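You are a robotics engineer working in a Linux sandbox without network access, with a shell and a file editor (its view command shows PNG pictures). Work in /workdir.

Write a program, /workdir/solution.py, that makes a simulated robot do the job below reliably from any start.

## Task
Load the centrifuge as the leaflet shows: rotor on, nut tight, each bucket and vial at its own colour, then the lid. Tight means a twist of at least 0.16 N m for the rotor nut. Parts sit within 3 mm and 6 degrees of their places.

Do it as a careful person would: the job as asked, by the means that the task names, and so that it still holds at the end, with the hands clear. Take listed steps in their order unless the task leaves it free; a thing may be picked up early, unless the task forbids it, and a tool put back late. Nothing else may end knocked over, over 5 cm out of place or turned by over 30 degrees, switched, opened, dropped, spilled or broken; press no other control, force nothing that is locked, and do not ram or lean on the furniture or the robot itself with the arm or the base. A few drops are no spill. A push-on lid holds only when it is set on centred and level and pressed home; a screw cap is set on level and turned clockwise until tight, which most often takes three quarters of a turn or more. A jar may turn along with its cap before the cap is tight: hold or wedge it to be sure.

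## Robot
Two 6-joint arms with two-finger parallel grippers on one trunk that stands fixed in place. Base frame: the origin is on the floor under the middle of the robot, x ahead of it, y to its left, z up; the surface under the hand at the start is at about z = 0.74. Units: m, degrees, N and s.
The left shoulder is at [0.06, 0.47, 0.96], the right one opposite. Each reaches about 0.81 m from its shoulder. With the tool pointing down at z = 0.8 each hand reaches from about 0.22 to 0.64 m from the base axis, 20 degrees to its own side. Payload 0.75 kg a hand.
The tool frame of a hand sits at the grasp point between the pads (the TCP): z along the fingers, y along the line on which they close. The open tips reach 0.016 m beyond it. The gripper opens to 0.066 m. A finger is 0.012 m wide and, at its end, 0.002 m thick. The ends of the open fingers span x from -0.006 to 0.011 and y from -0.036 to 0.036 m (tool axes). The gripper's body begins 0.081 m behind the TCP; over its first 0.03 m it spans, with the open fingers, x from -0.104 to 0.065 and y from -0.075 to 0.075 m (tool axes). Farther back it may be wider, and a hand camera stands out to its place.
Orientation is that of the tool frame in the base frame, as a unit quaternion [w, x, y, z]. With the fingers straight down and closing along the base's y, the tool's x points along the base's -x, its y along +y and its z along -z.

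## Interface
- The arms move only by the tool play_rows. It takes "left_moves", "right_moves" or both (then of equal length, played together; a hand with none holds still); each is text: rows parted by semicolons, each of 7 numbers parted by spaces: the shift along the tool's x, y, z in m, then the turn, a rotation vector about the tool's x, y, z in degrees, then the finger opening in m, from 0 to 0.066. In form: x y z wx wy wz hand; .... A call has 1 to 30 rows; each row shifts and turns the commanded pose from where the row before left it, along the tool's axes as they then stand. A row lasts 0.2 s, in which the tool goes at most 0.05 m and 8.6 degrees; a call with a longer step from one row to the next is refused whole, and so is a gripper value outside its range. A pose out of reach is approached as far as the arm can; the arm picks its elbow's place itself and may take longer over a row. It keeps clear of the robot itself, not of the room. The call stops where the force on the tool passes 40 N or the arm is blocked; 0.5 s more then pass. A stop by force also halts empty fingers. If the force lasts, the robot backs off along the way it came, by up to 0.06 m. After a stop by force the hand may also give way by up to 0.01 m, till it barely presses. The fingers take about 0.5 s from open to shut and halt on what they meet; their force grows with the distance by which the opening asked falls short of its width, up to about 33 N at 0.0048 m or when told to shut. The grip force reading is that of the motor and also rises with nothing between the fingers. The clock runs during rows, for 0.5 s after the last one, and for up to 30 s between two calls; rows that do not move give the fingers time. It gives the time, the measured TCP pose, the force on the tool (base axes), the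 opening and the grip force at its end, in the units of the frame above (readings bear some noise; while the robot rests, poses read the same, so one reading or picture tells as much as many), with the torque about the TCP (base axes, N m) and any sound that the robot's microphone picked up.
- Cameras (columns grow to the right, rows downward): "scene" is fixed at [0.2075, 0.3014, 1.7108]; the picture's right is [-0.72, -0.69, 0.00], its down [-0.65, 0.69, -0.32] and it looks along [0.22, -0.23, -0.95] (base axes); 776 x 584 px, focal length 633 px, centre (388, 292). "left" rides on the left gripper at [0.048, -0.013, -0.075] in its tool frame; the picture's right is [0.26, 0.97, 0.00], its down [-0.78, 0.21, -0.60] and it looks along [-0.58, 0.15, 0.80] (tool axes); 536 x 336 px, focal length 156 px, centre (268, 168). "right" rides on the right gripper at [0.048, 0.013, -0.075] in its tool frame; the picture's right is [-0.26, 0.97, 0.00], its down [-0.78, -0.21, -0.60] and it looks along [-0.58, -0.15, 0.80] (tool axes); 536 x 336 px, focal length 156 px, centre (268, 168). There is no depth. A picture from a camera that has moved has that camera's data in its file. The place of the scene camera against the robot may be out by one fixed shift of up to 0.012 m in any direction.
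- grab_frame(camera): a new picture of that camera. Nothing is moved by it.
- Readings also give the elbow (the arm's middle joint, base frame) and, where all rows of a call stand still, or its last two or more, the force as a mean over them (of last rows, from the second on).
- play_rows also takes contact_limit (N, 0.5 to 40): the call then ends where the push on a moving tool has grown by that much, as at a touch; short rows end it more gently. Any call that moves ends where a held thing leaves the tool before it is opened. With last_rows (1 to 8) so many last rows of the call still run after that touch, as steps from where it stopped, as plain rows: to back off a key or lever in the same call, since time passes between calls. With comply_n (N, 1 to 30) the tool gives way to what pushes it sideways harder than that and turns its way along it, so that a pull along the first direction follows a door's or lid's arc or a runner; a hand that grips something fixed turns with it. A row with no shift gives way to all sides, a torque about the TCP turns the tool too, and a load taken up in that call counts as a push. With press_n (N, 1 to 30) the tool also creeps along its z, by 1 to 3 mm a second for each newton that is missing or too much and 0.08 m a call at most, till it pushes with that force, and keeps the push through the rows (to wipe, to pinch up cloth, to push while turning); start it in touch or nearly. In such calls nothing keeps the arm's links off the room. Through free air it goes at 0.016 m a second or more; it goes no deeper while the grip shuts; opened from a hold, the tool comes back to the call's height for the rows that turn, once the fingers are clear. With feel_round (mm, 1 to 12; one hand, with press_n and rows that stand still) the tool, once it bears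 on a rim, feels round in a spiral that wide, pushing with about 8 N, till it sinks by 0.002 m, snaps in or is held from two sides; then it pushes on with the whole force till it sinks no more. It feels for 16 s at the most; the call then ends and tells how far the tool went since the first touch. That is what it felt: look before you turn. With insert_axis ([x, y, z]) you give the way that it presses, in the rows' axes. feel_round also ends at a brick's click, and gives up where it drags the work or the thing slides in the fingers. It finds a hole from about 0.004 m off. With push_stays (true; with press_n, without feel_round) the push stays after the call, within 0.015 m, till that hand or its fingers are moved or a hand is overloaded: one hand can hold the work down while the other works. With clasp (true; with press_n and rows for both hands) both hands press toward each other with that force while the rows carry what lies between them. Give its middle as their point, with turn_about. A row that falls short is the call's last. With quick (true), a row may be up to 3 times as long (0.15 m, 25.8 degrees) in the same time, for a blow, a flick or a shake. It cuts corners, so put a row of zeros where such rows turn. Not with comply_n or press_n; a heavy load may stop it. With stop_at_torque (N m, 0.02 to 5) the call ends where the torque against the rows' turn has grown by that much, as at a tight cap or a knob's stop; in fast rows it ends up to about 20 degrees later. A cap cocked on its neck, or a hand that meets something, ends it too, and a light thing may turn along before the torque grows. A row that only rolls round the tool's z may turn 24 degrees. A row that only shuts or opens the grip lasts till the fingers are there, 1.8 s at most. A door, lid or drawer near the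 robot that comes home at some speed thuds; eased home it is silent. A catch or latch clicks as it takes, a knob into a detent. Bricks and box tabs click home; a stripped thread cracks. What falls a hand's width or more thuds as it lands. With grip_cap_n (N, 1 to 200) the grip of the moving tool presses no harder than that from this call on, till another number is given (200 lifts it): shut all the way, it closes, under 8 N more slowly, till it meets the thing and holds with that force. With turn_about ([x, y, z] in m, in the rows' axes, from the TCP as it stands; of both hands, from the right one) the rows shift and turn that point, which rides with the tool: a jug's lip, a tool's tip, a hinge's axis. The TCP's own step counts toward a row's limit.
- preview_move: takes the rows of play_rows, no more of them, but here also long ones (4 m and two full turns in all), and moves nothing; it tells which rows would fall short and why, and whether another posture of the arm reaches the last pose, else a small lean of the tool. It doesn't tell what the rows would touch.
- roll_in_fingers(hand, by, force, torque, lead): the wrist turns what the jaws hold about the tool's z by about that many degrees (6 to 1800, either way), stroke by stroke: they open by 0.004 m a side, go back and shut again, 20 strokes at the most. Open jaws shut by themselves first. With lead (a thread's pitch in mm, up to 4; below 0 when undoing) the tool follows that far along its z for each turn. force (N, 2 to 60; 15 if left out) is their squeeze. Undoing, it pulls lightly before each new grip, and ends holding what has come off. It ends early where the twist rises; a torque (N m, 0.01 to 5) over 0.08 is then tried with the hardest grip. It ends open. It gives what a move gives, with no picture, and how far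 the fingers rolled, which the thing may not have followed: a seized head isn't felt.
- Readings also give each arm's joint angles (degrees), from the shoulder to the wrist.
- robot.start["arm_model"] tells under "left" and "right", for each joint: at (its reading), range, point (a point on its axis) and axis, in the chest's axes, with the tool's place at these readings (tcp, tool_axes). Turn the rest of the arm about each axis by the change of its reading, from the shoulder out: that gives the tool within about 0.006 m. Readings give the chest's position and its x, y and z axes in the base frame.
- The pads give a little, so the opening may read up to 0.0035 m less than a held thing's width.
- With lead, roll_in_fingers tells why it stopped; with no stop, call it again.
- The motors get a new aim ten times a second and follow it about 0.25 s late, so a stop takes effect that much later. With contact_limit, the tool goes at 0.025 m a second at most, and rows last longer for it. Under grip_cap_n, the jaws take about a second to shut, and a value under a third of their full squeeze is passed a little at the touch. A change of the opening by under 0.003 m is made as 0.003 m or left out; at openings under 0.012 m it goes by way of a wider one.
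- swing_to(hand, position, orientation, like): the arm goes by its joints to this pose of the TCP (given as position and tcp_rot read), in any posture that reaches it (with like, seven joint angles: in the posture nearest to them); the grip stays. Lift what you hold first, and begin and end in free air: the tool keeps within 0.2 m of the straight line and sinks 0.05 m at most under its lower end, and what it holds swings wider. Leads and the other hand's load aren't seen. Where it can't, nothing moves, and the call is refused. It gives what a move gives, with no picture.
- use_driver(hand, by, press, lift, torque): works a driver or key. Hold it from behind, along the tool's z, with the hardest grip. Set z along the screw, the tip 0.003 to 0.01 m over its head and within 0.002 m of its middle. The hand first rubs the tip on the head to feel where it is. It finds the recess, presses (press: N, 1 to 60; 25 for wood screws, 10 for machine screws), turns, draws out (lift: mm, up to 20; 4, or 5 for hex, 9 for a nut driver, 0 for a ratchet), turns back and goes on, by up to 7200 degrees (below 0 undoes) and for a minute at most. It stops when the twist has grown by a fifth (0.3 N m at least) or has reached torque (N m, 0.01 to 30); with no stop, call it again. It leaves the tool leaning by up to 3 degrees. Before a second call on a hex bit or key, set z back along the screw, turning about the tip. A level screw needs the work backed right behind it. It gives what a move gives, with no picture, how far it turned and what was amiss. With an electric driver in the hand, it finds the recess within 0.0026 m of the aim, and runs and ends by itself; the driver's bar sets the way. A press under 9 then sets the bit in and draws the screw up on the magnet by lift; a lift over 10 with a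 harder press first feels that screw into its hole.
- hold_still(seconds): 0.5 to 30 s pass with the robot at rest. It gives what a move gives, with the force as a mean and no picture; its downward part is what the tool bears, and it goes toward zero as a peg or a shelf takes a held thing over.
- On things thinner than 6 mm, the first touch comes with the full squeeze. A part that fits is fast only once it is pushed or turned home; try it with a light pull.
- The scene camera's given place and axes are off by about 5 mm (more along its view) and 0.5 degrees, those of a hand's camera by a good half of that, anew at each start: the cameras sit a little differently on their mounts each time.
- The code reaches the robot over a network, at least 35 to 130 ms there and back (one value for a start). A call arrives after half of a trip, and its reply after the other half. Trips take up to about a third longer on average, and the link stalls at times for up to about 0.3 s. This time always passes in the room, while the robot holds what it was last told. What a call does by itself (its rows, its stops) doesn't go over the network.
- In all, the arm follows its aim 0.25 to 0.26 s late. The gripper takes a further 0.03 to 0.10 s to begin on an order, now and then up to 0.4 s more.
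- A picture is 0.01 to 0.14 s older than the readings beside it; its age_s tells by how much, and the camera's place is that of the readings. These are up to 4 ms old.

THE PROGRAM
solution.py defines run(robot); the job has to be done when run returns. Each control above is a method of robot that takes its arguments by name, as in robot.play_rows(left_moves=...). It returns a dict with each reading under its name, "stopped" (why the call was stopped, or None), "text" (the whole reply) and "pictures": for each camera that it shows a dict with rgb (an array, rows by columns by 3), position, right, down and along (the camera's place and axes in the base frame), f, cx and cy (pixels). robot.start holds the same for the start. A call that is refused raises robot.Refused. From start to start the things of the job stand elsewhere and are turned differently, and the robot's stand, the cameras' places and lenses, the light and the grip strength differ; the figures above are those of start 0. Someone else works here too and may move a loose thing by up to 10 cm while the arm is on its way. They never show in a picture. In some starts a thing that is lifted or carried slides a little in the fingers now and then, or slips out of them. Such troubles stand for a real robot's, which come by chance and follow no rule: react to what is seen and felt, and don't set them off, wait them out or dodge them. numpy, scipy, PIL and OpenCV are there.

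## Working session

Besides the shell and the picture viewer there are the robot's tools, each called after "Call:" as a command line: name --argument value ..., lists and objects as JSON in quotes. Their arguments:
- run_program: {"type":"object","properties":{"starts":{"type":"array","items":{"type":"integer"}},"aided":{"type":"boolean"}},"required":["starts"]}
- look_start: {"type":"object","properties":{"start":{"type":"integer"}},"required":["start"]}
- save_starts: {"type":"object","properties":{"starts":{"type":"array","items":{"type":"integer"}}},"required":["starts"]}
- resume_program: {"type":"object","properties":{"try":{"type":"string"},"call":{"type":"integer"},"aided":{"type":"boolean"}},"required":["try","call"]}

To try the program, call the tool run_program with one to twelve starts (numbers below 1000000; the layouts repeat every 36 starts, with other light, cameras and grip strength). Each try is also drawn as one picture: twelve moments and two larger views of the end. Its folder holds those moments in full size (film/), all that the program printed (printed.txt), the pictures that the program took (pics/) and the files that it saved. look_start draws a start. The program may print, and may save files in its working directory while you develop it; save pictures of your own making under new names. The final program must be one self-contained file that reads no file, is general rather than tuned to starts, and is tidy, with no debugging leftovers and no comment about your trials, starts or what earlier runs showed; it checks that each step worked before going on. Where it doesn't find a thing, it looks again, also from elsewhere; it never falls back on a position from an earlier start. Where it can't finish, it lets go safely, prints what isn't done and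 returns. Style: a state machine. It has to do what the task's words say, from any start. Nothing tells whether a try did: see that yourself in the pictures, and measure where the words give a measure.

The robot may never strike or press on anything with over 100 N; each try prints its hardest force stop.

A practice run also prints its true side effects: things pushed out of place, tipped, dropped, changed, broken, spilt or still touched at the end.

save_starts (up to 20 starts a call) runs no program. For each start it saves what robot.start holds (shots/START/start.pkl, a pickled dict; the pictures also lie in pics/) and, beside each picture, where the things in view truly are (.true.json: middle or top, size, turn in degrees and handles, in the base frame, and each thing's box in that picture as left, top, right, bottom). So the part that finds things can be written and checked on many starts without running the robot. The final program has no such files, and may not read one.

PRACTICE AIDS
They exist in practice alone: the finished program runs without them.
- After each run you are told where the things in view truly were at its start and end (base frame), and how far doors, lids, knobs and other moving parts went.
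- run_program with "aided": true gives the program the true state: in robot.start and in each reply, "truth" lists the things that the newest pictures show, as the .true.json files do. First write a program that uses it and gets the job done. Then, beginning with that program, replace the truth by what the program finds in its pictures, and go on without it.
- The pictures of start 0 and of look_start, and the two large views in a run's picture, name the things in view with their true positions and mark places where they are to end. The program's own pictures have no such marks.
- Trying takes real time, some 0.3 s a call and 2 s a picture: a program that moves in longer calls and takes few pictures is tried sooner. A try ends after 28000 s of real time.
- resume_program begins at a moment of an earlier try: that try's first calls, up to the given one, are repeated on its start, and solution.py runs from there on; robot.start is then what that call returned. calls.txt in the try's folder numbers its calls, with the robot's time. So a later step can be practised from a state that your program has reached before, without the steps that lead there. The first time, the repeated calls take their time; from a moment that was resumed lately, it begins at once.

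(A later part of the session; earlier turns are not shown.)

```bash
cd /workdir && cat src/60_plan.py src/70_cell.py
```

```text
# ---------------------------------------------------------------- planning

LEANS = np.arange(-90, 91, 7.5) * DEG
HEADINGS = np.arange(36) * 10 * DEG
# The tool's orientations on a part, in that part's frame: for every heading, one at each
# lean from the part's axis and a last one that takes the part from end to end.
HOLDS = np.array([[rz(h) @ R for h in HEADINGS] for R in [*(ry(np.pi - lean) for lean in LEANS), rot(EX * np.pi / 2)]])
# The heading that each hold has once the part is turned by each of the headings.
TURNED = (np.arange(36)[:, None] + np.arange(36)) % 36
STOP_COST = 5.0

Transfer = namedtuple("Transfer", "cost arm hold opening target height final")


class Obstacle(Body):
    def __init__(self, T, *solids):
        super().__init__(T)
        self.solids = solids


def surroundings(base, feeder):
    """The table, what stands behind and beside the board, and the robot's own trunk."""
    return [Obstacle(pose(), Box((-.3, .9), (-1, 1), (-.1, TABLE)), Box((.27, .9), (-1, 1), (-.1, .4)),
                     feeder or Box((-.02, .6), (-.7, -.32), (-.1, FEEDER_TOP))),
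            Obstacle(base, Box((-1, .17), (-1, 1), (0, .92)))]


def room(X, bodies):
    """Distance of points from the nearest of the bodies."""
    out = np.ones(X.shape[:-1])
    for body in bodies:
        near = norm(X - body.middle) < body.radius + .06 if isinstance(body, Part) else out > 0
        out[near] = np.minimum(out[near], body.distance(X[near]))
    return out


def strain(arm, T, rise=0.0):
    """How awkward tool poses are for an arm: infinite where it cannot take them or rise from them.

    Poses like those in which the arm has had a setback count as more awkward.
    """
    q, stretch = arm.postures(T)
    raised = T.copy()
    raised[..., 2, 3] += rise
    cost = (np.maximum(stretch - .55, 0) / .025) ** 2 + (np.maximum(25 * DEG - q[..., 4], 0) / (12 * DEG)) ** 2
    cost += (q[..., 3] / 1.2) ** 2 + (q[..., 5] / 2) ** 2 + (np.maximum(.3 - stretch, 0) / .04) ** 2
    for place in arm.shunned:
        alike = np.einsum("...ij,ij", T[..., :3, :3], place[:3, :3]) > 1 + 2 * np.cos(20 * DEG)
        cost += 3 * (alike & (norm(T[..., :3, 3] - place[:3, 3]) < .06))
    within = ((q > JOINT_RANGE[:, 0]) & (q < JOINT_RANGE[:, 1])).all(-1)
    return np.where(within & (stretch < .596) & (arm.postures(raised)[1] < .601), cost, np.inf)


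def holds_on(part):
    T = np.tile(np.eye(4), (*HOLDS.shape[:2], 1, 1))
    T[..., :3, :3], T[..., :3, 3] = HOLDS, EZ * part.grip_height - HOLDS @ PAD
    T[-1, :, 2, 3] += part.height / 2 - part.grip_height
    return T


def width_in(part, hold):
    return np.where(abs(hold[..., 2, 1]) > .7, part.height, part.width)


def hold_costs(arms, part, T, bodies, plays=(.007, .003), rise=.035):
    """For a part at T, the cost of every hold with every arm, and the opening that goes with it."""
    holds = holds_on(part)
    tools = T @ holds
    strains = np.array([strain(arm, tools, rise) for arm in arms])
    usable = np.isfinite(strains).any(0) & (abs(tools[..., 2, 1]) < .4) & (tools[..., 2, 2] < .05)
    costs, openings = np.full(usable.shape, np.inf), np.zeros(usable.shape)
    widths = width_in(part, holds)
    for width, play in itertools.product((part.width, part.height), plays):
        todo, opening = usable & (widths == width) & (costs > 1.5), min(width + 2 * play, WIDEST)
        points, margins = gripper_points(opening)
        X = points @ np.swapaxes(tools[todo][:, :3, :3], 1, 2) + tools[todo][:, None, :3, 3]
        space = room(X, bodies)
        if part.radius > part.width:
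            space = np.minimum(space, part.solids[0].distance(inner(T, X)))
        spare = (space - margins).min(1)
        cost = np.where(spare > 0, 3 * np.maximum(1 - spare / .004, 0) ** 2 + 2 - (opening - width) / plays[0], np.inf)
        openings[todo] = np.where(cost < costs[todo], opening, openings[todo])
        costs[todo] = np.minimum(cost, costs[todo])
    slant = np.arccos(np.clip(-tools[..., 2, 2], -1, 1))
    return strains + costs + (slant / (45 * DEG)) ** 2 + (tools[..., 2, 1] / .12) ** 2, openings


def resting_places(part, bodies):
    """Free poses in which a part can be put down on the way, upright or else lying."""
    front = min(-.125, -.093 - part.radius)
    places = [(front, y, 0) for y in (-.09, -.045, 0, .045, .09)] + [(.055, y, 0) for y in (-.165, .165)]
    if part.radius < .02:
        places += [(-.068, y, HOUSING.high[2]) for y in (-.078, .078)]
        places += [(*(rack.low + rack.high)[:2] / 2, rack.high[2]) for rack in (BUCKET_RACK, VIAL_RACK)]
    poses = [pose(place) for place in places if BOARD.distance(np.multiply(place, (1, 1, 0)) + [-.007, 0, -.001]) < 0]
    if part.lying:
        poses += [shifted(T, (*(place - outer(T, EZ * part.height / 2)[:2]), 0))
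                  for place in ((-.125, 0), (.02, .16), (.04, -.16)) for T in list(rests(part, 0, part.tilts[-1]))[::2]]
    others = [body for body in bodies if isinstance(body, Part)]
    points = np.vstack([part.points, part.points * (1, 1, .5)])
    poses = [T for T in poses if room(outer(T, points), others).min() > .015
             and min(solid.distance(outer(T, points) + EZ * .003).min() for solid in Kit.solids) > .002]
    return poses + [part.T] * (part.flat and not part.placed)


def plan_transfer(arms, part, goal, bodies, detours):
    """The first transfer of the cheapest way to a goal, with or without stops to take a new hold."""
    taking, openings = hold_costs(arms, part, part.T, bodies)
    # The camera has to see past the part to the hole, and not at a grazing angle.
    sight = np.c_[[*np.minimum(((LEANS / DEG - 8) / 22) ** 2, ((LEANS / DEG + 60) / 15) ** 2 + 3), np.inf]]
    wrong_way = np.where(part.keyed & (np.arange(36) % 18 > 0), np.inf, 0)[:, None]
    ends = np.array([(hold_costs(arms, part, shifted(goal, EZ * max(height, 0)), bodies, (.003,), part.entry + .012 - height)[0]
                      + sight + 1.5 * k)[..., TURNED] + wrong_way for k, height in enumerate(part.let_go)])
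    options = list(ends + (0 if part.flat or part.kind == "lid" else np.inf))
    targets = [(goal, height, True) for height in part.let_go]
    places = resting_places(part, bodies) if detours else []
    if places:
        stops = np.array([hold_costs(arms, part, T, bodies)[0][..., TURNED] + T[2, 3] / .06 for T in places])
        onward = ends.min((0, 3)) + np.array([0 if tilt(T) < 33 * DEG else np.inf for T in places])[:, None, None, None]
        for _ in range(3):
            to_go = STOP_COST + (stops + onward[:, :, :, None]).min((1, 2, 4))
            through = stops + to_go[:, None, None, :, None]
            onward = np.minimum(onward, through.min((0, 3)))
        options += list(through)
        targets += [(T, 0.0, False) for T in places]
    costs = np.array(options) + taking[:, :, None]
    best = option, arm, lean, turn, side = np.unravel_index(np.argmin(costs), costs.shape)
    target, height, final = targets[option]
    return Transfer(costs[best], arms[arm], holds_on(part)[lean, side], openings[lean, side],
                    target @ pose(R=rz(HEADINGS[turn])), height, final)


def plan_stroke(arms, nut, bodies):
    """The arm, the hold to begin with and the clockwise angle that turn the nut farthest at one go."""
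    costs = hold_costs(arms, nut, pose((*SPINDLE, nut.seat)), bodies, (.004,), .03)[0]
    best = (-np.inf, None, None, 0)
    for (arm, lean, first), count in itertools.product(np.argwhere(costs < 12), range(3, 13)):
        worth = count - abs(LEANS[lean]) * 5 - 3 * costs[arm, lean, (first - np.arange(count + 1)) % 36].max()
        if worth > best[0]:
            best = worth, arms[arm], holds_on(nut)[lean, first], HEADINGS[count]
    return best[1:]


# ---------------------------------------------------------------- the work cell

# Where the hands wait, in the robot's frame, for the left side.
PARKING = ((.3, .46, 1.05), (.22, .66, 1.05))
SURE = 400

InHand = namedtuple("InHand", "hold hits samples")


def fit_in_hand(view, part, tool, hold, slide, swing):
    """Fit a held part's pose in the tool's frame: it slides mostly downward, and swings about the pads."""
    part.T, closing = tool @ hold, tool[:3, 1]
    across = unit(np.cross(closing, EZ))
    shifts = (np.cross(closing, across) * slide, across * slide / 5, closing * .0003)
    turns = (closing * swing, np.cross(closing, part.T[:3, 2]) * (.3 * DEG + swing / 15), part.T[:3, 2] * swing * part.keyed)
    spread = np.array([*(np.r_[shift, 0, 0, 0] for shift in shifts),
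                       *(np.r_[np.cross(axis, part.T[:3, 3] - outer(tool, PAD)), axis] for axis in turns)])
    fit = align(view, loose=part, loose_cov=spread.T @ spread)
    return InHand(inverse(tool) @ part.T, fit.hits[1], fit.samples[1])


class Cell:
    """The arms, the kit and the parts as they are known, with the moves and looks that all steps share."""

    def __init__(self, robot):
        self.robot, self.kit, self.parts = robot, Kit(), []
        self.arms = [Arm(robot, side) for side in ("left", "right")]
        self.base, self.feeder, self.active = None, None, None
        self.held, self.in_hand, self.as_taken = None, None, None

    def obstacles(self, but=None):
        return [self.kit, *surroundings(self.base, self.feeder), *(part for part in self.parts if part is not but)]

    def loose(self):
        return [part for part in self.parts if not part.placed and part is not self.held]

    # Looking

    def overview(self):
        """Find the kit and the parts with the scene camera; False if the kit is not to be seen."""
        view = View(self.robot.grab_frame(camera="scene")["pictures"]["scene"])
        base = find_kit(view, self.kit)
        if base is None:
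            return False
        if self.base is None or norm(gap(inverse(base), inverse(self.base)) * [1, 1, 1, .3, .3, .3]) > .004:
            self.base, self.parts = base, [part for part in self.parts if part.placed]
            for arm in self.arms:
                arm.base = base
        self.take_stock(view)
        return True

    def look(self, arm, part=None, cov=None):
        """Take a picture with a hand, place it on the kit, and refine the pose of one part in it.

        Returns the view, and whether that part was seen.
        """
        if self.held:
            self.held.T = arm.tool @ self.in_hand
        view = arm.picture([self.kit, *self.parts])
        landmarks = [self.kit] + [p for p in self.parts if p.placed and p.kind == "rotor" and p is not part]
        before, start = part and part.T, view.T
        for doubt in (0, 8):
            arm.cov[arm.DRIFT, arm.DRIFT] += doubt * arm.DRIFT_COV
            fit = align(view, landmarks, arm.camera_uncertainty()[1], part, cov)
            if fit.hits[0] >= .35 * fit.samples[0] or fit.samples[0] < 30:
                break
            view.T = start
            if part:
                part.T = before
        else:
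            raise Setback("the kit is not where it was")
        seen = fit.hits[1] >= max(8, .45 * fit.samples[1])
        arm.learn(view, fit)
        view.blockers[0].T = view.T @ inverse(arm.mount)
        if part and not seen:
            part.T = before
        return view, seen

    def take_stock(self, view, doubted=None):
        """Bring the list of loose parts up to date with a view; a doubted part has to be found anew."""
        self.feeder = self.feeder or find_feeder(view)
        matches = {part: recognise(view, part) for part in self.loose()}
        unsure = [part for part, match in matches.items() if match is None or match < .7 or part is doubted]
        found = Search(view, self.kit, [part for part in self.parts if part not in unsure]).find()
        for old in unsure:
            new = min(found, key=lambda part: norm(part.middle - old.middle), default=None)
            if new and norm(new.middle - old.middle) < .016:
                found.remove(new)
                if old is doubted or new.detail > .9 * old.detail:
                    self.parts[self.parts.index(old)] = new
            elif matches[old] is not None and matches[old] < .45:
                self.parts.remove(old)
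        for new in sorted(found, key=lambda part: -part.detail):
            lacking = sum(str(part) == str(new) for part in self.parts) < new.count
            clear = room(outer(new.T, new.points * (.5, .5, 1)), self.parts).min() > 0
            if clear and (lacking or new.detail > SURE) and not (self.feeder and self.feeder.distance(new.middle) < 0):
                self.parts.append(new)

    def take(self, arm, part):
        self.held, part.placed = part, False
        self.in_hand = self.as_taken = inverse(arm.tool) @ part.T

    def look_in_hand(self, arm, view):
        """Measure how the held part sits in the fingers, and notice if it has slid or swung."""
        part, tool = self.held, view.T @ inverse(arm.mount)
        near, far = (fit_in_hand(view, part, tool, self.as_taken, *doubt) for doubt in ((.0004, .6 * DEG), (.005, 10 * DEG)))
        moved = norm(outer(far.hold, part.points) - outer(self.as_taken, part.points)).max()
        if far.hits > 1.1 * near.hits + 2 or (moved > .003 and far.hits >= max(near.hits, .6 * far.samples)):
            self.as_taken = far.hold
            near = far
        self.in_hand = near.hold
        part.T = arm.tool @ self.in_hand

    # Moving

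    def clearance(self, arm, tools):
        points = gripper_points(arm.opening if self.held else arm.grip)[0]
        if self.held:
            points = np.vstack([points, outer(self.in_hand, self.held.points)])
        return room(np.array([outer(T, points) for T in tools]), self.obstacles(self.held)).min(1)

    def raised(self, arm, T, level):
        """T lifted to a level, and drawn toward the shoulder as far as the arm's reach demands."""
        T = shifted(T, EZ * max(level - T[2, 3], 0))
        wrist = T[:3, 3] - T[:3, 2] * HAND - arm.root(arm.errors)[:3, 3]
        excess = norm(wrist[:2]) - np.sqrt(.598 ** 2 - wrist[2] ** 2)
        return shifted(T, -unit(wrist * [1, 1, 0]) * max(excess, 0))

    def rise(self, arm, height):
        arm.move(self.raised(arm, arm.tool, arm.tool[2, 3] + height), pace=.008)

    def travel(self, arm, goal, grip=None):
        """Go to a pose through free air, no higher than it takes to keep clear of things."""
        if self.active not in (None, arm):
            self.park()
        self.active = arm
        root, goal, best = arm.root(arm.errors), self.raised(arm, goal, -1), None
        for level in np.arange(.03, .31, .03):
            stops = [arm.tool, self.raised(arm, arm.tool, level), self.raised(arm, goal, level), goal]
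            qs = arm.postures(np.array(stops))[0]
            spare = []
            for k, (a, b) in enumerate(zip(qs, qs[1:])):
                gaps = self.clearance(arm, [root @ forward(a + t * (b - a))[0] for t in np.linspace(0, 1, 25 if k == 1 else 7)])
                spare.append(gaps.min() - min(.028, (gaps[0] - .002, .028, gaps[-1] - .002)[k]))
            if best is None or min(spare) > best[0] + .002:
                best = min(spare), stops
            if min(spare) >= 0:
                break
        stops = best[1]
        vias = [T for T, before in zip(stops[1:3], stops) if min(norm(gap(before, T)), norm(gap(T, goal))) > .006]
        arm.sweep(*vias, goal, grip=grip)

    def parking(self, arm, choice=0):
        return pose(np.multiply(PARKING[choice], (1, arm.sign, 1)), ry(np.pi))

    def park(self):
        """Take the working hand out of the way."""
        if self.active:
            self.travel(self.active, self.base @ self.parking(self.active))
            self.active = None

    def look_at(self, X, distance):
        """A view of a point from a distance, by the hand that gets there best, or None."""
        best = (np.inf, None, None)
        for arm in self.arms:
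            T = np.tile(np.eye(4), (*HOLDS[:-1].shape[:2], 1, 1))
            T[..., :3, :3] = HOLDS[:-1]
            T[..., :3, 3] = X - HOLDS[:-1] @ (arm.mount[:3, 3] + arm.mount[:3, 2] * distance)
            costs = (strain(arm, T) + abs(LEANS[:, None] / DEG + 7) / 10).ravel()
            order = np.argsort(costs)[:60]
            T = T.reshape(-1, 4, 4)[order]
            costs = np.where(self.clearance(arm, T) > .03, costs[order], np.inf)
            if costs.min() < best[0]:
                best = costs.min(), arm, T[np.argmin(costs)]
        _, arm, T = best
        if arm:
            self.travel(arm, T, WIDEST)
            return self.look(arm)[0]
        return None
```

```bash
cd /workdir && cat src/80_job.py
```

```text
# ---------------------------------------------------------------- the job

# Points that the hands look at: always the first four, the others while a part is lacking.
LOOKOUTS = ((-.11, .19), (.08, .22), (-.1, -.2), (.08, -.2), (-.17, -.12), (-.1, -.32), (-.18, -.28), (.16, -.24),
            (-.16, 0), (.035, 0), (-.19, .14), (-.16, .3), (-.02, .14), (-.04, .31), (.15, .28))
MOST_SETBACKS = 25
TIGHT, NUT_TURNS = .175, 10


class Slot:
    """The place of one part: on the spindle, or at a point of the part in another slot."""

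    def __init__(self, sort, colour=None, carrier=None, at=(0, 0)):
        self.sort, self.colour, self.carrier, self.at, self.part = sort, colour, carrier, at, None

    def __str__(self):
        return str(self.sort(None, self.colour))

    @property
    def T(self):
        xy = outer(self.carrier.part.T, (*self.at, 0))[:2] if self.carrier else SPINDLE
        return pose((*xy, self.sort.seat))

    def takes(self, part):
        return type(part) is self.sort and part.colour == self.colour

    def holds(self, part):
        off = part.T[:3, 3] - self.T[:3, 3]
        turn = abs(wrap(heading(part.T), np.pi)) * part.keyed
        return self.takes(part) and norm(off[:2]) < .0035 and off[2] < part.proud and max(tilt(part.T), turn) < 6 * DEG

    def fill(self, part):
        self.part, part.placed = part, True
        part.T = pose(part.T[:3, 3], rz(heading(part.T)))


class Job:
    """A state machine: each state is a method that does one step and returns the next state."""

    def __init__(self, robot):
        self.robot, self.cell = robot, Cell(robot)
        rotor = Slot(Rotor)
        buckets = [Slot(Bucket, colour, rotor, at) for colour, at in Rotor.holes]
        self.nut = Slot(Nut)
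        self.stages = [[rotor], [self.nut], buckets, [Slot(Vial, slot.colour, slot) for slot in buckets], [Slot(Lid)]]
        self.slot = self.part = self.transfer = self.origin = None
        self.screwed = self.tight = False
        self.setbacks, self.surveys, self.replans = [], 0, 0

    def run(self):
        state = self.survey
        while state:
            try:
                state = state()
            except (Setback, self.robot.Refused, np.linalg.LinAlgError) as setback:
                self.setbacks.append(str(setback))
                if self.cell.active:
                    self.cell.active.shunned.append(self.cell.active.tool)
                state = {MOST_SETBACKS + 3: self.finish, MOST_SETBACKS + 4: None}.get(len(self.setbacks), self.recover)
        missing = [str(slot) for stage in self.stages for slot in stage if not slot.part]
        if missing:
            print(f"Not done, as {self.setbacks[-1]}. Not in place: {', '.join(missing)}.")
        if not self.tight:
            print("Not done: the rotor nut was not felt to be tight.")

    # Helpers

    @property
    def arm(self):
        return self.transfer.arm

    def lacking(self):
        """The empty slots for which no part is known."""
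        spare, out = self.cell.loose(), []
        for slot in (slot for stage in self.stages for slot in stage if not slot.part):
            part = next(filter(slot.takes, spare), None)
            spare.remove(part) if part else out.append(slot)
        return out

    def target(self):
        """Where the held part is to go, by the newest measurements."""
        T = self.transfer.target
        return pose(self.slot.T[:3, 3], T[:3, :3]) if self.transfer.final else T

    def tool_for(self, height):
        """The tool's pose that holds the part at a height over its target."""
        return shifted(self.target(), EZ * height) @ inverse(self.cell.in_hand)

    def height(self):
        """How far the held part is over its target."""
        return self.part.T[2, 3] - self.target()[2, 3]

    def check_hold(self):
        if not -.0045 < self.arm.opening - width_in(self.part, self.transfer.hold) < .002:
            raise Setback(f"the {self.part} is not between the fingers")

    def watch(self):
        """Measure the held part and what it goes into, in one picture."""
        self.check_hold()
        in_sight = self.transfer.final and self.slot.carrier and self.height() > self.part.entry + .012
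        carrier = self.slot.carrier.part if in_sight else None
        view, _ = self.cell.look(self.arm, carrier, carrier and carrier.play)
        self.cell.look_in_hand(self.arm, view)

    def track(self, shift):
        if not self.cell.look(self.arm, self.part, self.part.freedom(shift, 3 * DEG))[1]:
            raise Setback(f"the {self.part} is not where it was")

    # States

    def survey(self):
        """Find the kit and the parts from afar."""
        cell = self.cell
        cell.park()
        for choice in np.roll(range(len(PARKING)), self.surveys):
            for arm in cell.arms:
                arm.swing(cell.parking(arm, choice))
            if cell.overview():
                break
        else:
            raise Setback("the kit is not to be seen")
        self.surveys += 1
        if self.slot:
            return self.review
        for arm in cell.arms:
            arm.calibrate_mount()
        return self.search

    def review(self):
        """Look into the bowl, and see which places of the present stage are truly filled."""
        cell = self.cell
        view = cell.look_at(np.array([*SPINDLE, RIM]), .17)
        for slot in next(stage for stage in self.stages if self.slot in stage) if view else ():
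            part = slot.part or slot.sort(slot.T, slot.colour)
            before = part.T
            fit = align(view, loose=part, loose_cov=part.freedom(.0012, 3 * DEG) + variances(0, 0, part.proud / 3, 0, 0, 0))
            share = fit.hits[1] / fit.samples[1] if fit.samples[1] >= 25 else .45
            if share > .55 and slot.holds(part):
                cell.parts = [other for other in cell.parts if not slot.holds(other) and other is not part] + [part]
                slot.fill(part)
            elif share < .3 and slot.part:
                cell.parts.remove(part)
                slot.part = None
            else:
                part.T = before
        return self.search

    def search(self):
        """Look closer with the hands: once all round the board, and further on while a part is lacking."""
        for k, point in enumerate(LOOKOUTS):
            if self.lacking() or (k < 4 and not self.slot):
                view = self.cell.look_at(np.array([*point, .025]), .22 if k < 4 else .19)
                if view:
                    self.cell.take_stock(view)
        return self.choose

    def choose(self):
        """Pick the next slot, the part for it and the way to get it there."""
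        cell = self.cell
        if len(self.setbacks) > MOST_SETBACKS:
            return self.finish
        if self.nut.part and not self.screwed:
            return self.tighten
        slots = next(filter(None, ([slot for slot in stage if not slot.part] for stage in self.stages)), None)
        if not slots:
            return self.finish
        if any(slot in self.lacking() for slot in slots):
            self.setbacks.append("a part is not to be found")
            return self.survey if self.setbacks.count(self.setbacks[-1]) < 6 else self.finish
        # The hardest place to reach comes first, while there is most room round it.
        for slot in sorted(slots, key=lambda s: -min(norm((arm.root(arm.errors) - s.T)[:2, 3]) for arm in cell.arms)):
            for detours in (False, True):
                plans = [(plan_transfer(cell.arms, part, slot.T, cell.obstacles(part), detours), part)
                         for part in filter(slot.takes, cell.loose())]
                self.transfer, self.part = min(plans, key=lambda plan: plan[0].cost + 5 * (plan[1].detail < SURE))
                if self.transfer.cost < (np.inf if detours else STOP_COST + 2):
                    self.slot = slot
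                    return self.approach
        for part in filter(slots[0].takes, cell.loose()):
            cell.parts.remove(part)
        raise Setback(f"there is no way to take the {slots[0]} to its place")

    def approach(self):
        """Go over the part and make sure that it lies as the plan has it."""
        cell, part, planned = self.cell, self.part, self.part.T
        cell.travel(self.arm, shifted(planned @ self.transfer.hold, EZ * .05), min(self.transfer.opening + .01, WIDEST))
        part.detail = 0
        cell.take_stock(cell.look(self.arm)[0], part if len(part.tilts) > 1 else None)
        for now in filter(self.slot.takes, cell.loose()):
            if now.keyed:
                now.T = min(now.T, now.T @ pose(R=rz(np.pi)), key=lambda T: norm(gap(planned, T)))
            elif not now.lying:
                now.T = pose(now.T[:3, 3], between(planned[:3, 2], now.T[:3, 2]) @ planned[:3, :3])
            step = gap(planned, now.T)
            if norm(step[:3]) < .004 and norm(step[3:]) < 8 * DEG:
                self.part, self.replans = now, 0
                return self.grasp
        self.replans += 1
        if self.replans > 4:
            self.replans = 0
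            raise Setback(f"the {part} is not where it was")
        return self.choose

    def grasp(self):
        cell, arm, part, hold = self.cell, self.arm, self.part, self.transfer.hold
        for height, doubt in ((.022, .002), (0, .001)):
            arm.move(shifted(part.T @ hold, EZ * height), pace=.007, grip=self.transfer.opening)
            self.track(doubt)
        arm.settle(part.T @ hold, .0012)
        arm.set_grip(0)
        self.check_hold()
        cell.look(arm, part, part.freedom(.002, 3 * DEG))
        cell.take(arm, part)
        self.origin = part.T
        cell.rise(arm, .045)
        self.check_hold()
        cell.look_in_hand(arm, cell.look(arm)[0])
        return self.insert if self.transfer.final else self.set_down

    def set_down(self):
        """Put the held part down on its resting place."""
        self.cell.travel(self.arm, self.tool_for(.03))
        self.watch()
        self.arm.move(self.tool_for(.012), pace=.006)
        self.watch()
        for depth in (.002, .005):
            self.arm.move(self.tool_for(-depth), pace=.004, free=False)
            self.watch()
            if self.height() < .0015:
                break
        return self.release

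    def insert(self):
        """Lower the part into its place, and come back up for another aim if it lands on the rim."""
        arm, entry = self.arm, self.part.entry
        self.cell.travel(arm, self.tool_for(entry + .035))
        self.watch()
        for _ in range(8):
            for over in (.018, .011, .005):
                arm.move(self.cell.raised(arm, self.tool_for(entry + over), -1), pace=.005)
                if over != .011:
                    self.watch()
            arm.move(self.tool_for(entry - .008), pace=.004, free=False)
            self.watch()
            if self.height() < max(entry - .004, self.part.proud):
                arm.move(self.tool_for(self.transfer.height), pace=.004, free=False)
                self.watch()
                if self.height() < max(self.transfer.height + .005, self.part.proud):
                    return self.release
            self.cell.rise(arm, entry + .025 - self.height())
        raise Setback(f"the {self.part} does not go into its place")

    def release(self):
        cell, part = self.cell, self.part
        self.arm.set_grip(min(width_in(part, self.transfer.hold) + .007, WIDEST))
        cell.held = None
        T = self.target()
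        part.T = pose((*part.T[:2, 3], T[2, 3] + .005 * (self.transfer.final and part.kind == "rotor nut")), T[:3, :3])
        cell.rise(self.arm, .04)
        return self.check

    def check(self):
        """See that the part stands where it was put."""
        part, final = self.part, self.transfer.final
        seen = self.cell.look(self.arm, part, part.freedom(.002, 3 * DEG) + variances(0, 0, .003 * final, .03 * final, .03 * final, 0))[1]
        if not seen or (final and not self.slot.holds(part)):
            raise Setback(f"the {part} did not stay where it was put")
        if final:
            self.slot.fill(part)
        return self.review if final and all(slot.part for slot in self.stages[-2]) and not self.stages[-1][0].part else self.choose

    def tighten(self):
        """Screw the nut down stroke by stroke, till it sits on the rotor and has borne the twist twice."""
        cell, nut = self.cell, self.nut.part
        arm, hold, arc = plan_stroke(cell.arms, nut, cell.obstacles(nut))
        if not arm:
            raise Setback("there is no room to turn the nut")
        opening, borne, levels = nut.width + .009, [], []
        angles = np.linspace(0, arc, int(arc / (7.3 * DEG)) + 2)

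        def tool(angle):
            return pose((*SPINDLE, nut.T[2, 3]), rz(-angle)) @ hold

        cell.travel(arm, shifted(tool(0), EZ * .025), opening)
        for _ in range(int(NUT_TURNS * 2 * np.pi / arc)):
            cell.look(arm, nut, variances(.0005, .0005, .001, 0, 0, 0))
            levels.append(nut.T[2, 3])
            arm.settle(tool(0), .0022)
            arm.set_grip(0)
            if abs(arm.opening - nut.width) > .004:
                raise Setback("the nut is not between the fingers")
            borne.append(False)
            try:
                arm.move(*map(tool, angles[1:]), free=False, stop_at_torque=TIGHT)
            except TorqueReached:
                borne[-1] = True
            arm.set_grip(opening)
            self.tight = sum(borne[-3:]) >= 2 and levels[-1] < nut.seat + .003
            stalled = sum(level < levels[-1] + .0004 for level in levels) * arc > 3 * np.pi
            if self.tight or (stalled and levels[-1] < nut.seat + .003):
                self.screwed = True
                cell.rise(arm, .04)
                return self.survey
            reached = min(angles, key=lambda angle: norm(gap(tool(angle), arm.tool)))
            arm.move(*map(tool, angles[angles <= max(reached - .01, 0)][::-1]))
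        raise Setback("the nut does not get tight")

    def recover(self):
        """After a setback: get the hand clear, put down what it still holds, and take stock anew."""
        cell, arm = self.cell, self.cell.active
        if arm:
            if cell.held:
                arm.set_grip(0)
                if abs(arm.opening - width_in(cell.held, self.transfer.hold)) < .0045:
                    return self.put_aside
                cell.parts.remove(cell.held)
                cell.held = None
            arm.set_grip(min(max(arm.opening + .007, arm.grip), WIDEST))
            cell.rise(arm, .05)
        for part in cell.loose():
            part.detail = min(part.detail, SURE)
        return self.survey if len(self.setbacks) <= MOST_SETBACKS else self.finish

    def put_aside(self):
        """Find the nearest resting place for the held part."""
        cell, arm, part = self.cell, self.arm, self.cell.held
        cell.rise(arm, .04)
        cell.look_in_hand(arm, cell.look(arm)[0])
        holds = holds_on(part)
        lean, side = np.unravel_index(np.argmin(norm((holds - inverse(cell.in_hand)).reshape(*holds.shape[:2], 16))), holds.shape[:2])
        options = [(cost, T @ pose(R=rz(HEADINGS[turn]))) for T in [*resting_places(part, cell.obstacles(part))[:-1], self.origin]
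                   for turn, cost in enumerate(hold_costs([arm], part, T, cell.obstacles(part))[0][0, lean, TURNED[side]])]
        self.transfer = self.transfer._replace(target=min(options, key=lambda option: option[0])[1], final=False)
        return self.set_down

    def finish(self):
        """Lower whatever is still held till it touches, let go, and take the hand clear."""
        cell, arm = self.cell, self.cell.active
        if cell.held:
            with suppress(Setback):
                arm.move(shifted(arm.tool, EZ * (TABLE - (arm.tool @ cell.in_hand)[2, 3])), free=False, contact_limit=10)
            arm.set_grip(min(arm.opening + .01, WIDEST))
            cell.held = None
            cell.rise(arm, .06)
        cell.park()


def run(robot):
    Job(robot).run()
```

```bash
cd /workdir && cat src/30_kit.py src/40_parts.py src/45_search.py
```

```text
# ---------------------------------------------------------------- the kit

BOARD_ABOVE_FLOOR = 0.75
TABLE = -0.01
BOARD = Box((-.16, .16), (-.3, .3), (TABLE, 0))
SPINDLE = (.035, 0.0)
SEAT, STUD_TOP, LEDGE, RIM = .093, .128, .107, .1116
HOUSING = Box((-.09, .135), (-.1, .1), (0, .055))
BUCKET_RACK = Box((-.1085, -.0122), (-.2431, -.1429), (0, .0187))
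VIAL_RACK = Box((-.1264, -.048), (.1338, .2142), (0, .0267))
RACK_HOLES = {"bucket": (BUCKET_RACK, .0115, list(itertools.product((-.03, -.09), (-.16, -.225)))),
              "vial": (VIAL_RACK, .0087, list(itertools.product((-.0625, -.1125), (.148, .2))))}


class Kit(Body):
    """The board with the centrifuge and the two racks."""
    faint, sample_pixels = 5.0, 4.0
    solids = (BOARD, BUCKET_RACK, VIAL_RACK, HOUSING,
              Tube(.0915, .05, LEDGE, .0797, SPINDLE), Tube(.0942, LEDGE, RIM, .0875, SPINDLE),
              Tube(.0133, .05, SEAT, at=SPINDLE), Tube(.006, SEAT, STUD_TOP, at=SPINDLE))

    def __init__(self):
        super().__init__(pose())
        rows = [circle(.0942, RIM, DARK, SPINDLE), circle(.0875, LEDGE + .001, LIGHT, SPINDLE),
                circle(.0797, .0574, DARK, SPINDLE), circle(.0133, SEAT, LIGHT, SPINDLE)]
        for rack, radius, holes in RACK_HOLES.values():
            rows.append(rectangle(*np.c_[rack.low, rack.high][:2], rack.high[2], LIGHT))
            rows += [circle(radius, rack.high[2], DARK, at) for at in holes]
        self.rows = np.vstack(rows)
        self.border = rectangle(*np.c_[BOARD.low, BOARD.high][:2], 0, GREEN, .005)

    def edges(self, eye):
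        border = self.border.copy()
        border[((eye - border[:, PLACE]) * border[:, INSIDE]).sum(1) < 0, 2] = TABLE
        rows = np.vstack([self.rows, border])
        return rows[~hidden(self.solids, eye, rows[:, PLACE] + .003 * unit(eye - rows[:, PLACE]))]


def find_kit(view, kit):
    """The pose of the robot's base in the kit's frame, from the scene camera, or None."""
    cell, cells = .005, 320
    r, g, b = np.moveaxis(view.rgb, 2, 0)
    green = np.float32((g > 1.14 * r + 2) & (g > .98 * b) & (b > .72 * g) & (g > 30))
    steps = (np.arange(cells) - (cells - 1) / 2) * cell
    grid = np.stack([*np.meshgrid(steps, steps), np.zeros((cells, cells))], -1)
    width, length = np.rint((BOARD.high - BOARD.low)[:2] / cell).astype(int)
    view.T, best = view.given, (0, None)
    for angle in np.arange(-30, 31, 1.5) * DEG:
        frame = pose((.5, 0, BOARD_ABOVE_FLOOR), rz(angle))
        flat = cv2.remap(green, np.float32(view.project(outer(frame, grid))), None, cv2.INTER_LINEAR)
        within, around = (cv2.boxFilter(flat, -1, (width + k, length + k), normalize=False) for k in (0, 6))
        score = 2 * within - around
        at = np.unravel_index(np.argmax(score), score.shape)
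        if score[at] > best[0]:
            best = score[at], frame @ pose(grid[at] - [cell / 2, cell / 2, 0])
    if best[0] < .15 * width * length:
        return None
    view.T = inverse(best[1]) @ view.given
    spread = lever(np.eye(3), view.eye) * [.01, .01, .012, .012, .012, .02]
    cov = np.vstack([spread, np.c_[np.zeros((3, 3)), np.diag([.012, .012, .02])]])
    fit = align(view, [kit], cov @ cov.T)
    if fit.hits[0] < .35 * fit.samples[0]:
        return None
    board = view.given @ inverse(view.T)
    return inverse(pose((*board[:2, 3], BOARD_ABOVE_FLOOR), rz(heading(board))))


# ---------------------------------------------------------------- the loose parts

COLOURS = {"red": RED, "blue": BLUE}
PAINTS = (RED, BLUE, GOLD, DARK)


def rings(tube, count=20):
    a = np.arange(count) * 2 * np.pi / count
    return np.array([(*(tube.at + tube.radius * np.array([c, s])), z)
                     for z in (tube.bottom, tube.top) for c, s in zip(np.cos(a), np.sin(a))])


class Part(Body):
    """A part that is round about its z axis, with its origin in the middle of its foot.

    It is gripped on the last of its solids, at grip_height. It can rest on a level top
    at each of its tilts, and across the board's edge at about edge_tilt. Its patches of
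    colour are (paint, strength, points round the patch). In its place its foot is at the
    level seat; it begins to go in at entry above that, and may be let go at the heights let_go.
    """
    faint, sample_pixels = 5.0, 2.0
    kind, grip_height, tilts, edge_tilt, overhang, keyed = "", 0.0, (0,), 0.0, .003, False
    count, seat, entry, let_go, proud = 1, 0.0, 0.0, (0.0,), .003

    def __init__(self, T=None, colour=None):
        super().__init__(T)
        self.colour, self.placed, self.detail = colour, False, 0.0
        self.height, self.width = self.solids[-1].top, 2 * self.solids[-1].radius
        self.radius = max(tube.radius for tube in self.solids)
        self.points = np.vstack([rings(tube) for tube in self.solids])

    def __str__(self):
        return f"{self.colour} {self.kind}" if self.colour else self.kind

    @property
    def middle(self):
        return outer(self.T, EZ * self.height / 2)

    @property
    def lying(self):
        return tilt(self.T) > 33 * DEG

    @property
    def by_edge(self):
        return -self.overhang < max(abs(self.T[:2, 3]) - BOARD.high[:2]) < self.radius + .004

    @property
    def flat(self):
        """Whether it surely stands upright."""
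        return not self.lying and not (self.by_edge and self.edge_tilt)

    def freedom(self, shift, turn):
        """The covariance of its pose where it rests, if it may be out by a shift and a turn."""
        turns = [EZ * turn * (self.keyed or self.lying)]
        if self.lying:
            turns.append(self.T[:3, 1] * min(turn, 4 * DEG))
        elif not self.flat:
            turns += [EX * self.edge_tilt, EY * self.edge_tilt]
        spread = np.array([np.r_[np.cross(axis, self.T[:3, 3] - self.middle), axis] for axis in turns])
        return spread.T @ spread + variances(shift, shift, .002 * (not self.flat), 0, 0, 0)

    def silhouette(self, eye, tubes, channel):
        groups = []
        for tube in tubes:
            rows = outline(tube, eye, channel)
            others = [Tube(t.radius, t.bottom, t.top) for t in tubes if t is not tube]
            groups.append(rows[~hidden(others, eye, rows[:, PLACE], np.inf)])
        return np.vstack(groups)

    def top_edges(self, eye, tube, bore=0.0):
        """Where the lit top of a tube meets its darker side, and its dark bore."""
        rim = circle(tube.radius, tube.top, LIGHT)
        rim = rim[(unit((eye - rim[:, PLACE]) * [1, 1, 0]) * rim[:, INSIDE]).sum(1) < -.3]
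        rows = np.vstack([rim[:len(rim) * (not self.lying)], circle(bore, tube.top, DARK)[:99 * (bore > 0)]])
        return rows[:len(rows) * int(eye[2] > tube.top + .2 * norm(eye[:2]))]


class Rotor(Part):
    """Its blue holes lie along x and its red ones along y."""
    kind, grip_height, keyed = "rotor", .0195, True
    seat, entry, let_go = SEAT, .019, (0.0,)
    play = variances(.0003, .0003, .0001, 0, 0, 1.5 * DEG)
    solids = (Tube(.059, 0, .008), Tube(.016, .008, .024))
    holes = (("blue", (.04, 0)), ("blue", (-.04, 0)), ("red", (0, .04)), ("red", (0, -.04)))

    def patches(self):
        return [(COLOURS[colour], strength, rings(Tube(radius, .008, .0085, at=at)))
                for colour, at in self.holes for radius, strength in ((.0176, .7), (.0118, 0))]

    def edges(self, eye):
        rows = [circle(.059, .008, LIGHT)]
        for colour, at in self.holes:
            rows += [circle(.0176, .0085, COLOURS[colour], at), circle(.0125, .0085, COLOURS[colour], at, False)]
        rows = np.vstack(rows)
        return rows[~hidden(self.solids, eye, rows[:, PLACE])]


class Nut(Part):
    kind, grip_height, tilts, edge_tilt = "rotor nut", .0115, (0, 49 * DEG, 90 * DEG), 8 * DEG
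    seat, entry, let_go, proud = SEAT + .024, .011, (.002,), .009
    solids = (Tube(.0085, 0, .005), Tube(.0126, .005, .016))

    def patches(self):
        return [(GOLD, 1, rings(tube)) for tube in self.solids]

    def edges(self, eye):
        return np.vstack([self.silhouette(eye, self.solids, GOLD), self.top_edges(eye, self.solids[1], .0028)])


class Bucket(Part):
    kind, grip_height, tilts = "bucket", .043, (0, 83 * DEG)
    count, seat, entry, let_go = 2, .066, .035, (.005, .013, .02)
    play = variances(.0012, .0012, 0, 0, 0, 0)
    solids = (Tube(.008, 0, .0035), Tube(.0107, .0035, .0355), Tube(.0145, .0355, .0465))

    def patches(self):
        return [(COLOURS[self.colour], 1, rings(tube)) for tube in self.solids]

    def edges(self, eye):
        rows = self.silhouette(eye, self.solids, COLOURS[self.colour])
        if self.T[2, 3] > HOUSING.high[2] + .005 and self.T[2, 3] < self.seat + .012:
            # In the rotor it stands on a ring of its own colour, which swallows its lower outline.
            rows = rows[rows[:, 2] > self.height - 1e-4]
        return np.vstack([rows, self.top_edges(eye, self.solids[2], .0086)])


class Vial(Part):
    kind, grip_height, tilts = "vial", .055, (0, 88 * DEG)
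    count, seat, entry, let_go = 2, .069, .043, (.003, .012, .02)
    solids = (Tube(.0078, 0, .0485), Tube(.0088, .0485, .0605))
    liquids = {"red": Tube(.007, .006, .04), "blue": Tube(.007, .006, .0265)}

    def patches(self):
        return [(COLOURS[self.colour], strength, rings(tube))
                for tube, strength in ((self.liquids[self.colour], .35), (self.solids[1], 1))]

    def edges(self, eye):
        tubes, channel = (self.liquids[self.colour], self.solids[1]), COLOURS[self.colour]
        rows = self.silhouette(eye, tubes, channel)
        # From the side the round foot shows by its liquid, from above by its milky glass.
        foot = dome(.0072, eye, channel) if self.lying else dome(.0078, eye, LIGHT)
        return np.vstack([rows[rows[:, 2] > .0065], foot, *(self.top_edges(eye, tube) for tube in tubes)])


class Lid(Part):
    """It is clear but for its knob."""
    kind, grip_height, edge_tilt, overhang = "lid", .049, 4 * DEG, .07
    seat, entry, let_go = .1045, .007, (-.003,)
    solids = (Tube(.086, 0, .036), Tube(.0128, .036, .0567))

    def hides(self, eye, X):
        return self.solids[1].hides(inner(self.T, eye), inner(self.T, X), 1.0)

    def patches(self):
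        return [(DARK, 1, rings(self.solids[1]))]

    def edges(self, eye):
        return np.vstack([outline(self.solids[1], eye, DARK), outline(self.solids[0], eye, GLASS)])


# ---------------------------------------------------------------- finding parts

SEARCHED = Box((-.27, .26), (-.42, .42), (-1, 1))
FEEDER_TOP = .066
SORTS = {RED: [(Bucket, "red"), (Vial, "red")], BLUE: [(Bucket, "blue"), (Vial, "blue")],
         GOLD: [(Nut, None)], DARK: [(Lid, None)]}


def paint_maps(view):
    """How surely each pixel shows each of the PAINTS, from 0 to 1."""
    r, g, b = np.moveaxis(np.log(view.rgb + 8), 2, 0)
    size = int(view.f * .045 / max(view.eye[2] - .04, .08)) | 1
    shade = cv2.morphologyEx(g, cv2.MORPH_CLOSE, np.ones((size, size))) - g
    red = (np.minimum(r - g, r - b) - np.maximum(g - b - .15, 0) - .07) / .5
    blue = (np.minimum(b - g, b - r) - .08) / .3
    gold = (g - b - 3 * np.maximum(abs(r - g - .14) - .2, 0) - .25) / .6
    dark = (shade - 2 * np.maximum(abs(b - r - .12) - .2, 0) - 3 * np.maximum(g - r - .2, 0) - .1) / .25
    return np.clip(np.dstack([red, blue, gold, dark]), 0, 1)


def painted(view, T, patches, corner, shape):
    """The paint maps that patches at pose T would give, in a window of the picture."""
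    layers = np.zeros((len(PAINTS), *shape), np.uint8)
    for paint, strength, points in patches:
        hull = cv2.convexHull(np.int32(np.clip(view.project(outer(T, points)) - corner, -2000, 2000) * 16))
        cv2.fillConvexPoly(layers[PAINTS.index(paint)], hull, 255 * strength, cv2.LINE_8, 4)
    return cv2.GaussianBlur(np.float32(np.moveaxis(layers, 0, 2)) / 255, (0, 0), .8)


def rests(part, level, angle):
    """The poses, turned all ways, in which a part rests on a level at one of its tilts."""
    count = 16 if angle else 12 if part.keyed else 1
    for k in range(count):
        R = rz(k * (2 if angle else 1) * np.pi / count) @ ry(angle)
        yield pose(EZ * (level - (part.points @ R[2]).min()), R)


def in_rack(part):
    holes = RACK_HOLES[part.kind][2] if part.kind in RACK_HOLES else ()
    return not part.lying and part.T[2, 3] > TABLE / 2 and any(norm(part.T[:2, 3] - at) < .008 for at in holes)


def plausible(part, kit):
    """Whether the part could truly rest where it is put."""
    if in_rack(part):
        return True
    X = outer(part.T, np.vstack([part.points * k for k in (1, (1, 1, .35), (.6, .6, .35), (.3, .3, .35))]))
    if SEARCHED.distance(part.middle) > 0 or min(solid.distance(X).min() for solid in kit.solids[1:]) < -.006:
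        return False
    beyond_board = max(abs(part.middle[:2]) - BOARD.high[:2])
    if (X[:, 2].min() if part.lying else part.T[2, 3]) > TABLE / 2:
        return beyond_board < .004 + .2 * part.radius
    return beyond_board > -.007 * (not part.flat)


def find_feeder(view):
    """The box that the label feeder fills, from the orange band of its label, or None."""
    steps = np.moveaxis(np.mgrid[-.05:.3:.002, -.55:-.31:.002], 0, 2)
    pixels = np.float32(view.project(np.dstack([steps, np.full(steps.shape[:2], FEEDER_TOP)])))
    r, g, b = np.moveaxis(np.log(cv2.remap(view.rgb, pixels, None, cv2.INTER_LINEAR) + 8), 2, 0)
    band = cv2.boxFilter(np.float32((r - g > .25) & (g - b > .3)), -1, (36, 6))
    if band.max() < .3:
        return None
    x, y = steps[band > .85 * band.max()].mean(0)
    return Box((x - .085, x + .07), (y - .07, y + .073), (-.1, FEEDER_TOP))


class Search:
    """Explains the coloured blobs of a view as parts, one after the other."""

    def __init__(self, view, kit, known):
        self.view, self.kit, self.maps = view, kit, paint_maps(view)
        view.blockers = [body for body in view.blockers if not isinstance(body, (Part, Kit))] + [kit]
        for part in known:
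            self.take(part)

    def take(self, part):
        """Count what a part shows as explained, and what lies behind it as hidden."""
        cover = painted(self.view, part.T, part.patches(), 0, self.maps.shape[:2])
        self.maps[cv2.dilate(cover, np.ones((3, 3))) > .03] = 0
        self.view.blockers.append(part)

    def window(self, corner, shape, level):
        """A window of the paint maps, and which of its pixels see down to a level."""
        maps = cv2.warpAffine(self.maps, np.float32(np.c_[np.eye(2), -corner]), shape[::-1], flags=cv2.INTER_NEAREST)
        pixels = corner + np.moveaxis(np.mgrid[:shape[0]:2, :shape[1]:2][::-1], 0, 2) + .5
        seen = self.view.sees(self.view.on_level(pixels, level).reshape(-1, 3)).reshape(pixels.shape[:2])
        seen = np.maximum(seen.repeat(2, 0).repeat(2, 1), maps[..., :-1].max(2) > .5)
        return maps * seen[..., None], np.float32(seen)

    def guesses(self, pixel, sort, colour):
        """For each way to rest, the pose in which a part best explains the paint near a pixel."""
        view, model = self.view, sort(None, colour)
        patches = model.patches()
        centre = np.mean([points.mean(0) for _, _, points in patches], 0)
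        scale = view.f / max(inner(view.T, view.on_level(pixel, .03))[2], .05) * (1 + norm(pixel - view.centre) / view.f / 3)
        half = int(min(max(norm(points - centre).max() for _, _, points in patches) * scale + 3, 100))
        corner = np.int32(pixel) - 2 * half
        maps, seen = self.window(corner, (4 * half,) * 2, centre[2])
        for level, angle in itertools.product((0, TABLE), model.tilts):
            best = (0, None)
            for T in rests(model, level, angle):
                middle = outer(T, centre)
                cover = painted(view, shifted(T, view.on_level(pixel, middle[2]) - middle), patches, corner + half, (2 * half,) * 2)
                overlap = np.maximum(cv2.matchTemplate(maps, cover, cv2.TM_CCORR), 0)
                expected = cv2.matchTemplate(seen, (cover ** 2).sum(2), cv2.TM_CCORR) + .05 * (cover ** 2).sum() + 1
                gains = np.where(overlap > .25 * expected, overlap ** 2 / expected, 0)
                _, gain, _, at = cv2.minMaxLoc(gains)
                if gain > best[0]:
                    part = sort(shifted(T, view.on_level(pixel + at - half, middle[2]) - middle), colour)
                    best = (gain, part) if plausible(part, self.kit) else best
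            if best[1]:
                yield best

    def verified(self, gain, part):
        """Fit a guess by its edges, and tell how well it stands up."""
        view = self.view
        pixel_size = norm(part.middle - view.eye) / view.f
        fit = align(view, loose=part, loose_cov=part.freedom(1.5 * pixel_size, 7 * DEG))
        hits, samples = fit.hits[1], fit.samples[1]
        shown = view.sees(outer(part.T, part.points[-20:]), part).mean()
        part.detail = shown * hits / max(samples, 1) / pixel_size
        if hits < max(.5 * samples, 10) or gain < 15 or shown < .3 or not plausible(part, self.kit):
            return 0
        return hits - .6 * (samples - hits) + 2 * np.sqrt(gain)

    def blobs(self, paint, level=.5):
        """The middles of a paint's blobs, the largest first."""
        _, _, stats, centres = cv2.connectedComponentsWithStats(np.uint8(self.maps[..., PAINTS.index(paint)] > level))
        pixels = stats[:, cv2.CC_STAT_AREA]
        good = (pixels >= 14) & (SEARCHED.distance(self.view.on_level(centres, .03)) < .03)
        return [centres[k] for k in 1 + np.argsort(-pixels[1:]) if good[k]]

    def knobs(self):
        """Dark spots of the size of the lid's knob."""
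        view, knob = self.view, Lid.solids[1]
        size = view.f * knob.radius / max(view.eye[2] - knob.top, .08)
        level = cv2.GaussianBlur(np.log(view.rgb[..., 1] + 8), (0, 0), size / 2.5)
        steps = [np.rint(2 * size * np.array([np.cos(a), np.sin(a)])).astype(int) for a in np.arange(12) * np.pi / 6]
        contrast = np.sort([np.roll(level, step, (0, 1)) for step in steps], 0)[2] - level
        peaks = (contrast > .1) & (contrast == cv2.dilate(contrast, np.ones((int(3 * size),) * 2)))
        pixels = np.argwhere(peaks & (self.maps[..., PAINTS.index(DARK)] > .5))[:, ::-1]
        X = view.on_level(pixels, knob.top)
        return pixels[view.sees(X) & (SEARCHED.distance(X) < 0) & (self.kit.distance(X * (1, 1, .7)) > .03)]

    def explain(self, pixel, sorts):
        """The best part for the paint at a pixel, with its score."""
        guesses = [guess for sort in sorts for guess in self.guesses(pixel, *sort)]
        guesses = [guess for guess in guesses if guess[0] > .6 * max(gain for gain, _ in guesses)]
        return max(((self.verified(*guess), guess[1]) for guess in guesses), key=lambda pair: pair[0], default=(0, None))

    def find_single(self, sort, pixels, likeliest, enough):
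        """Try pixels for a part of which there is only one, from its likeliest place outward."""
        best = (0, None)
        for pixel in sorted(pixels, key=lambda pixel: norm(self.view.on_level(pixel, .03)[:2] - likeliest))[:12]:
            best = max(best, self.explain(pixel, [(sort, None)]), key=lambda pair: pair[0])
            if best[0] > enough:
                break
        if best[1]:
            self.take(best[1])
        return [best[1]] if best[1] else []

    def find_all(self, paint):
        found, tried = [], []
        while True:
            pixel = next((p for p in self.blobs(paint) if all(norm(p - q) > 1 for q in tried)), None)
            if pixel is None:
                return found
            tried.append(pixel)
            score, part = self.explain(pixel, SORTS[paint])
            if score > 0:
                found.append(part)
                self.take(part)

    def find(self):
        found = self.find_single(Rotor, self.blobs(RED, .25), (.1, -.22), 100)
        found += self.find_all(RED) + self.find_all(BLUE) + self.find_single(Nut, self.blobs(GOLD), (-.1, .28), 30)
        return found + self.find_single(Lid, self.knobs(), (.1, .22), 80)


def recognise(view, part):
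    """What share of a known part's edges a view shows, or None if it has no good sight of it.

    A good match that shows more detail than any before refines the part's pose.
    """
    distance = norm(part.middle - view.eye)
    shown = view.sees(outer(part.T, part.points[-20:]), part).mean()
    if view.f / distance < 550 or shown < .6:
        return None
    before = part.T
    fit = align(view, loose=part, loose_cov=part.freedom(.003, 5 * DEG))
    match = fit.hits[1] / max(fit.samples[1], 1)
    if match >= .7 and shown * match * view.f / distance > .8 * part.detail:
        part.detail = shown * match * view.f / distance
    else:
        part.T = before
    return match
```

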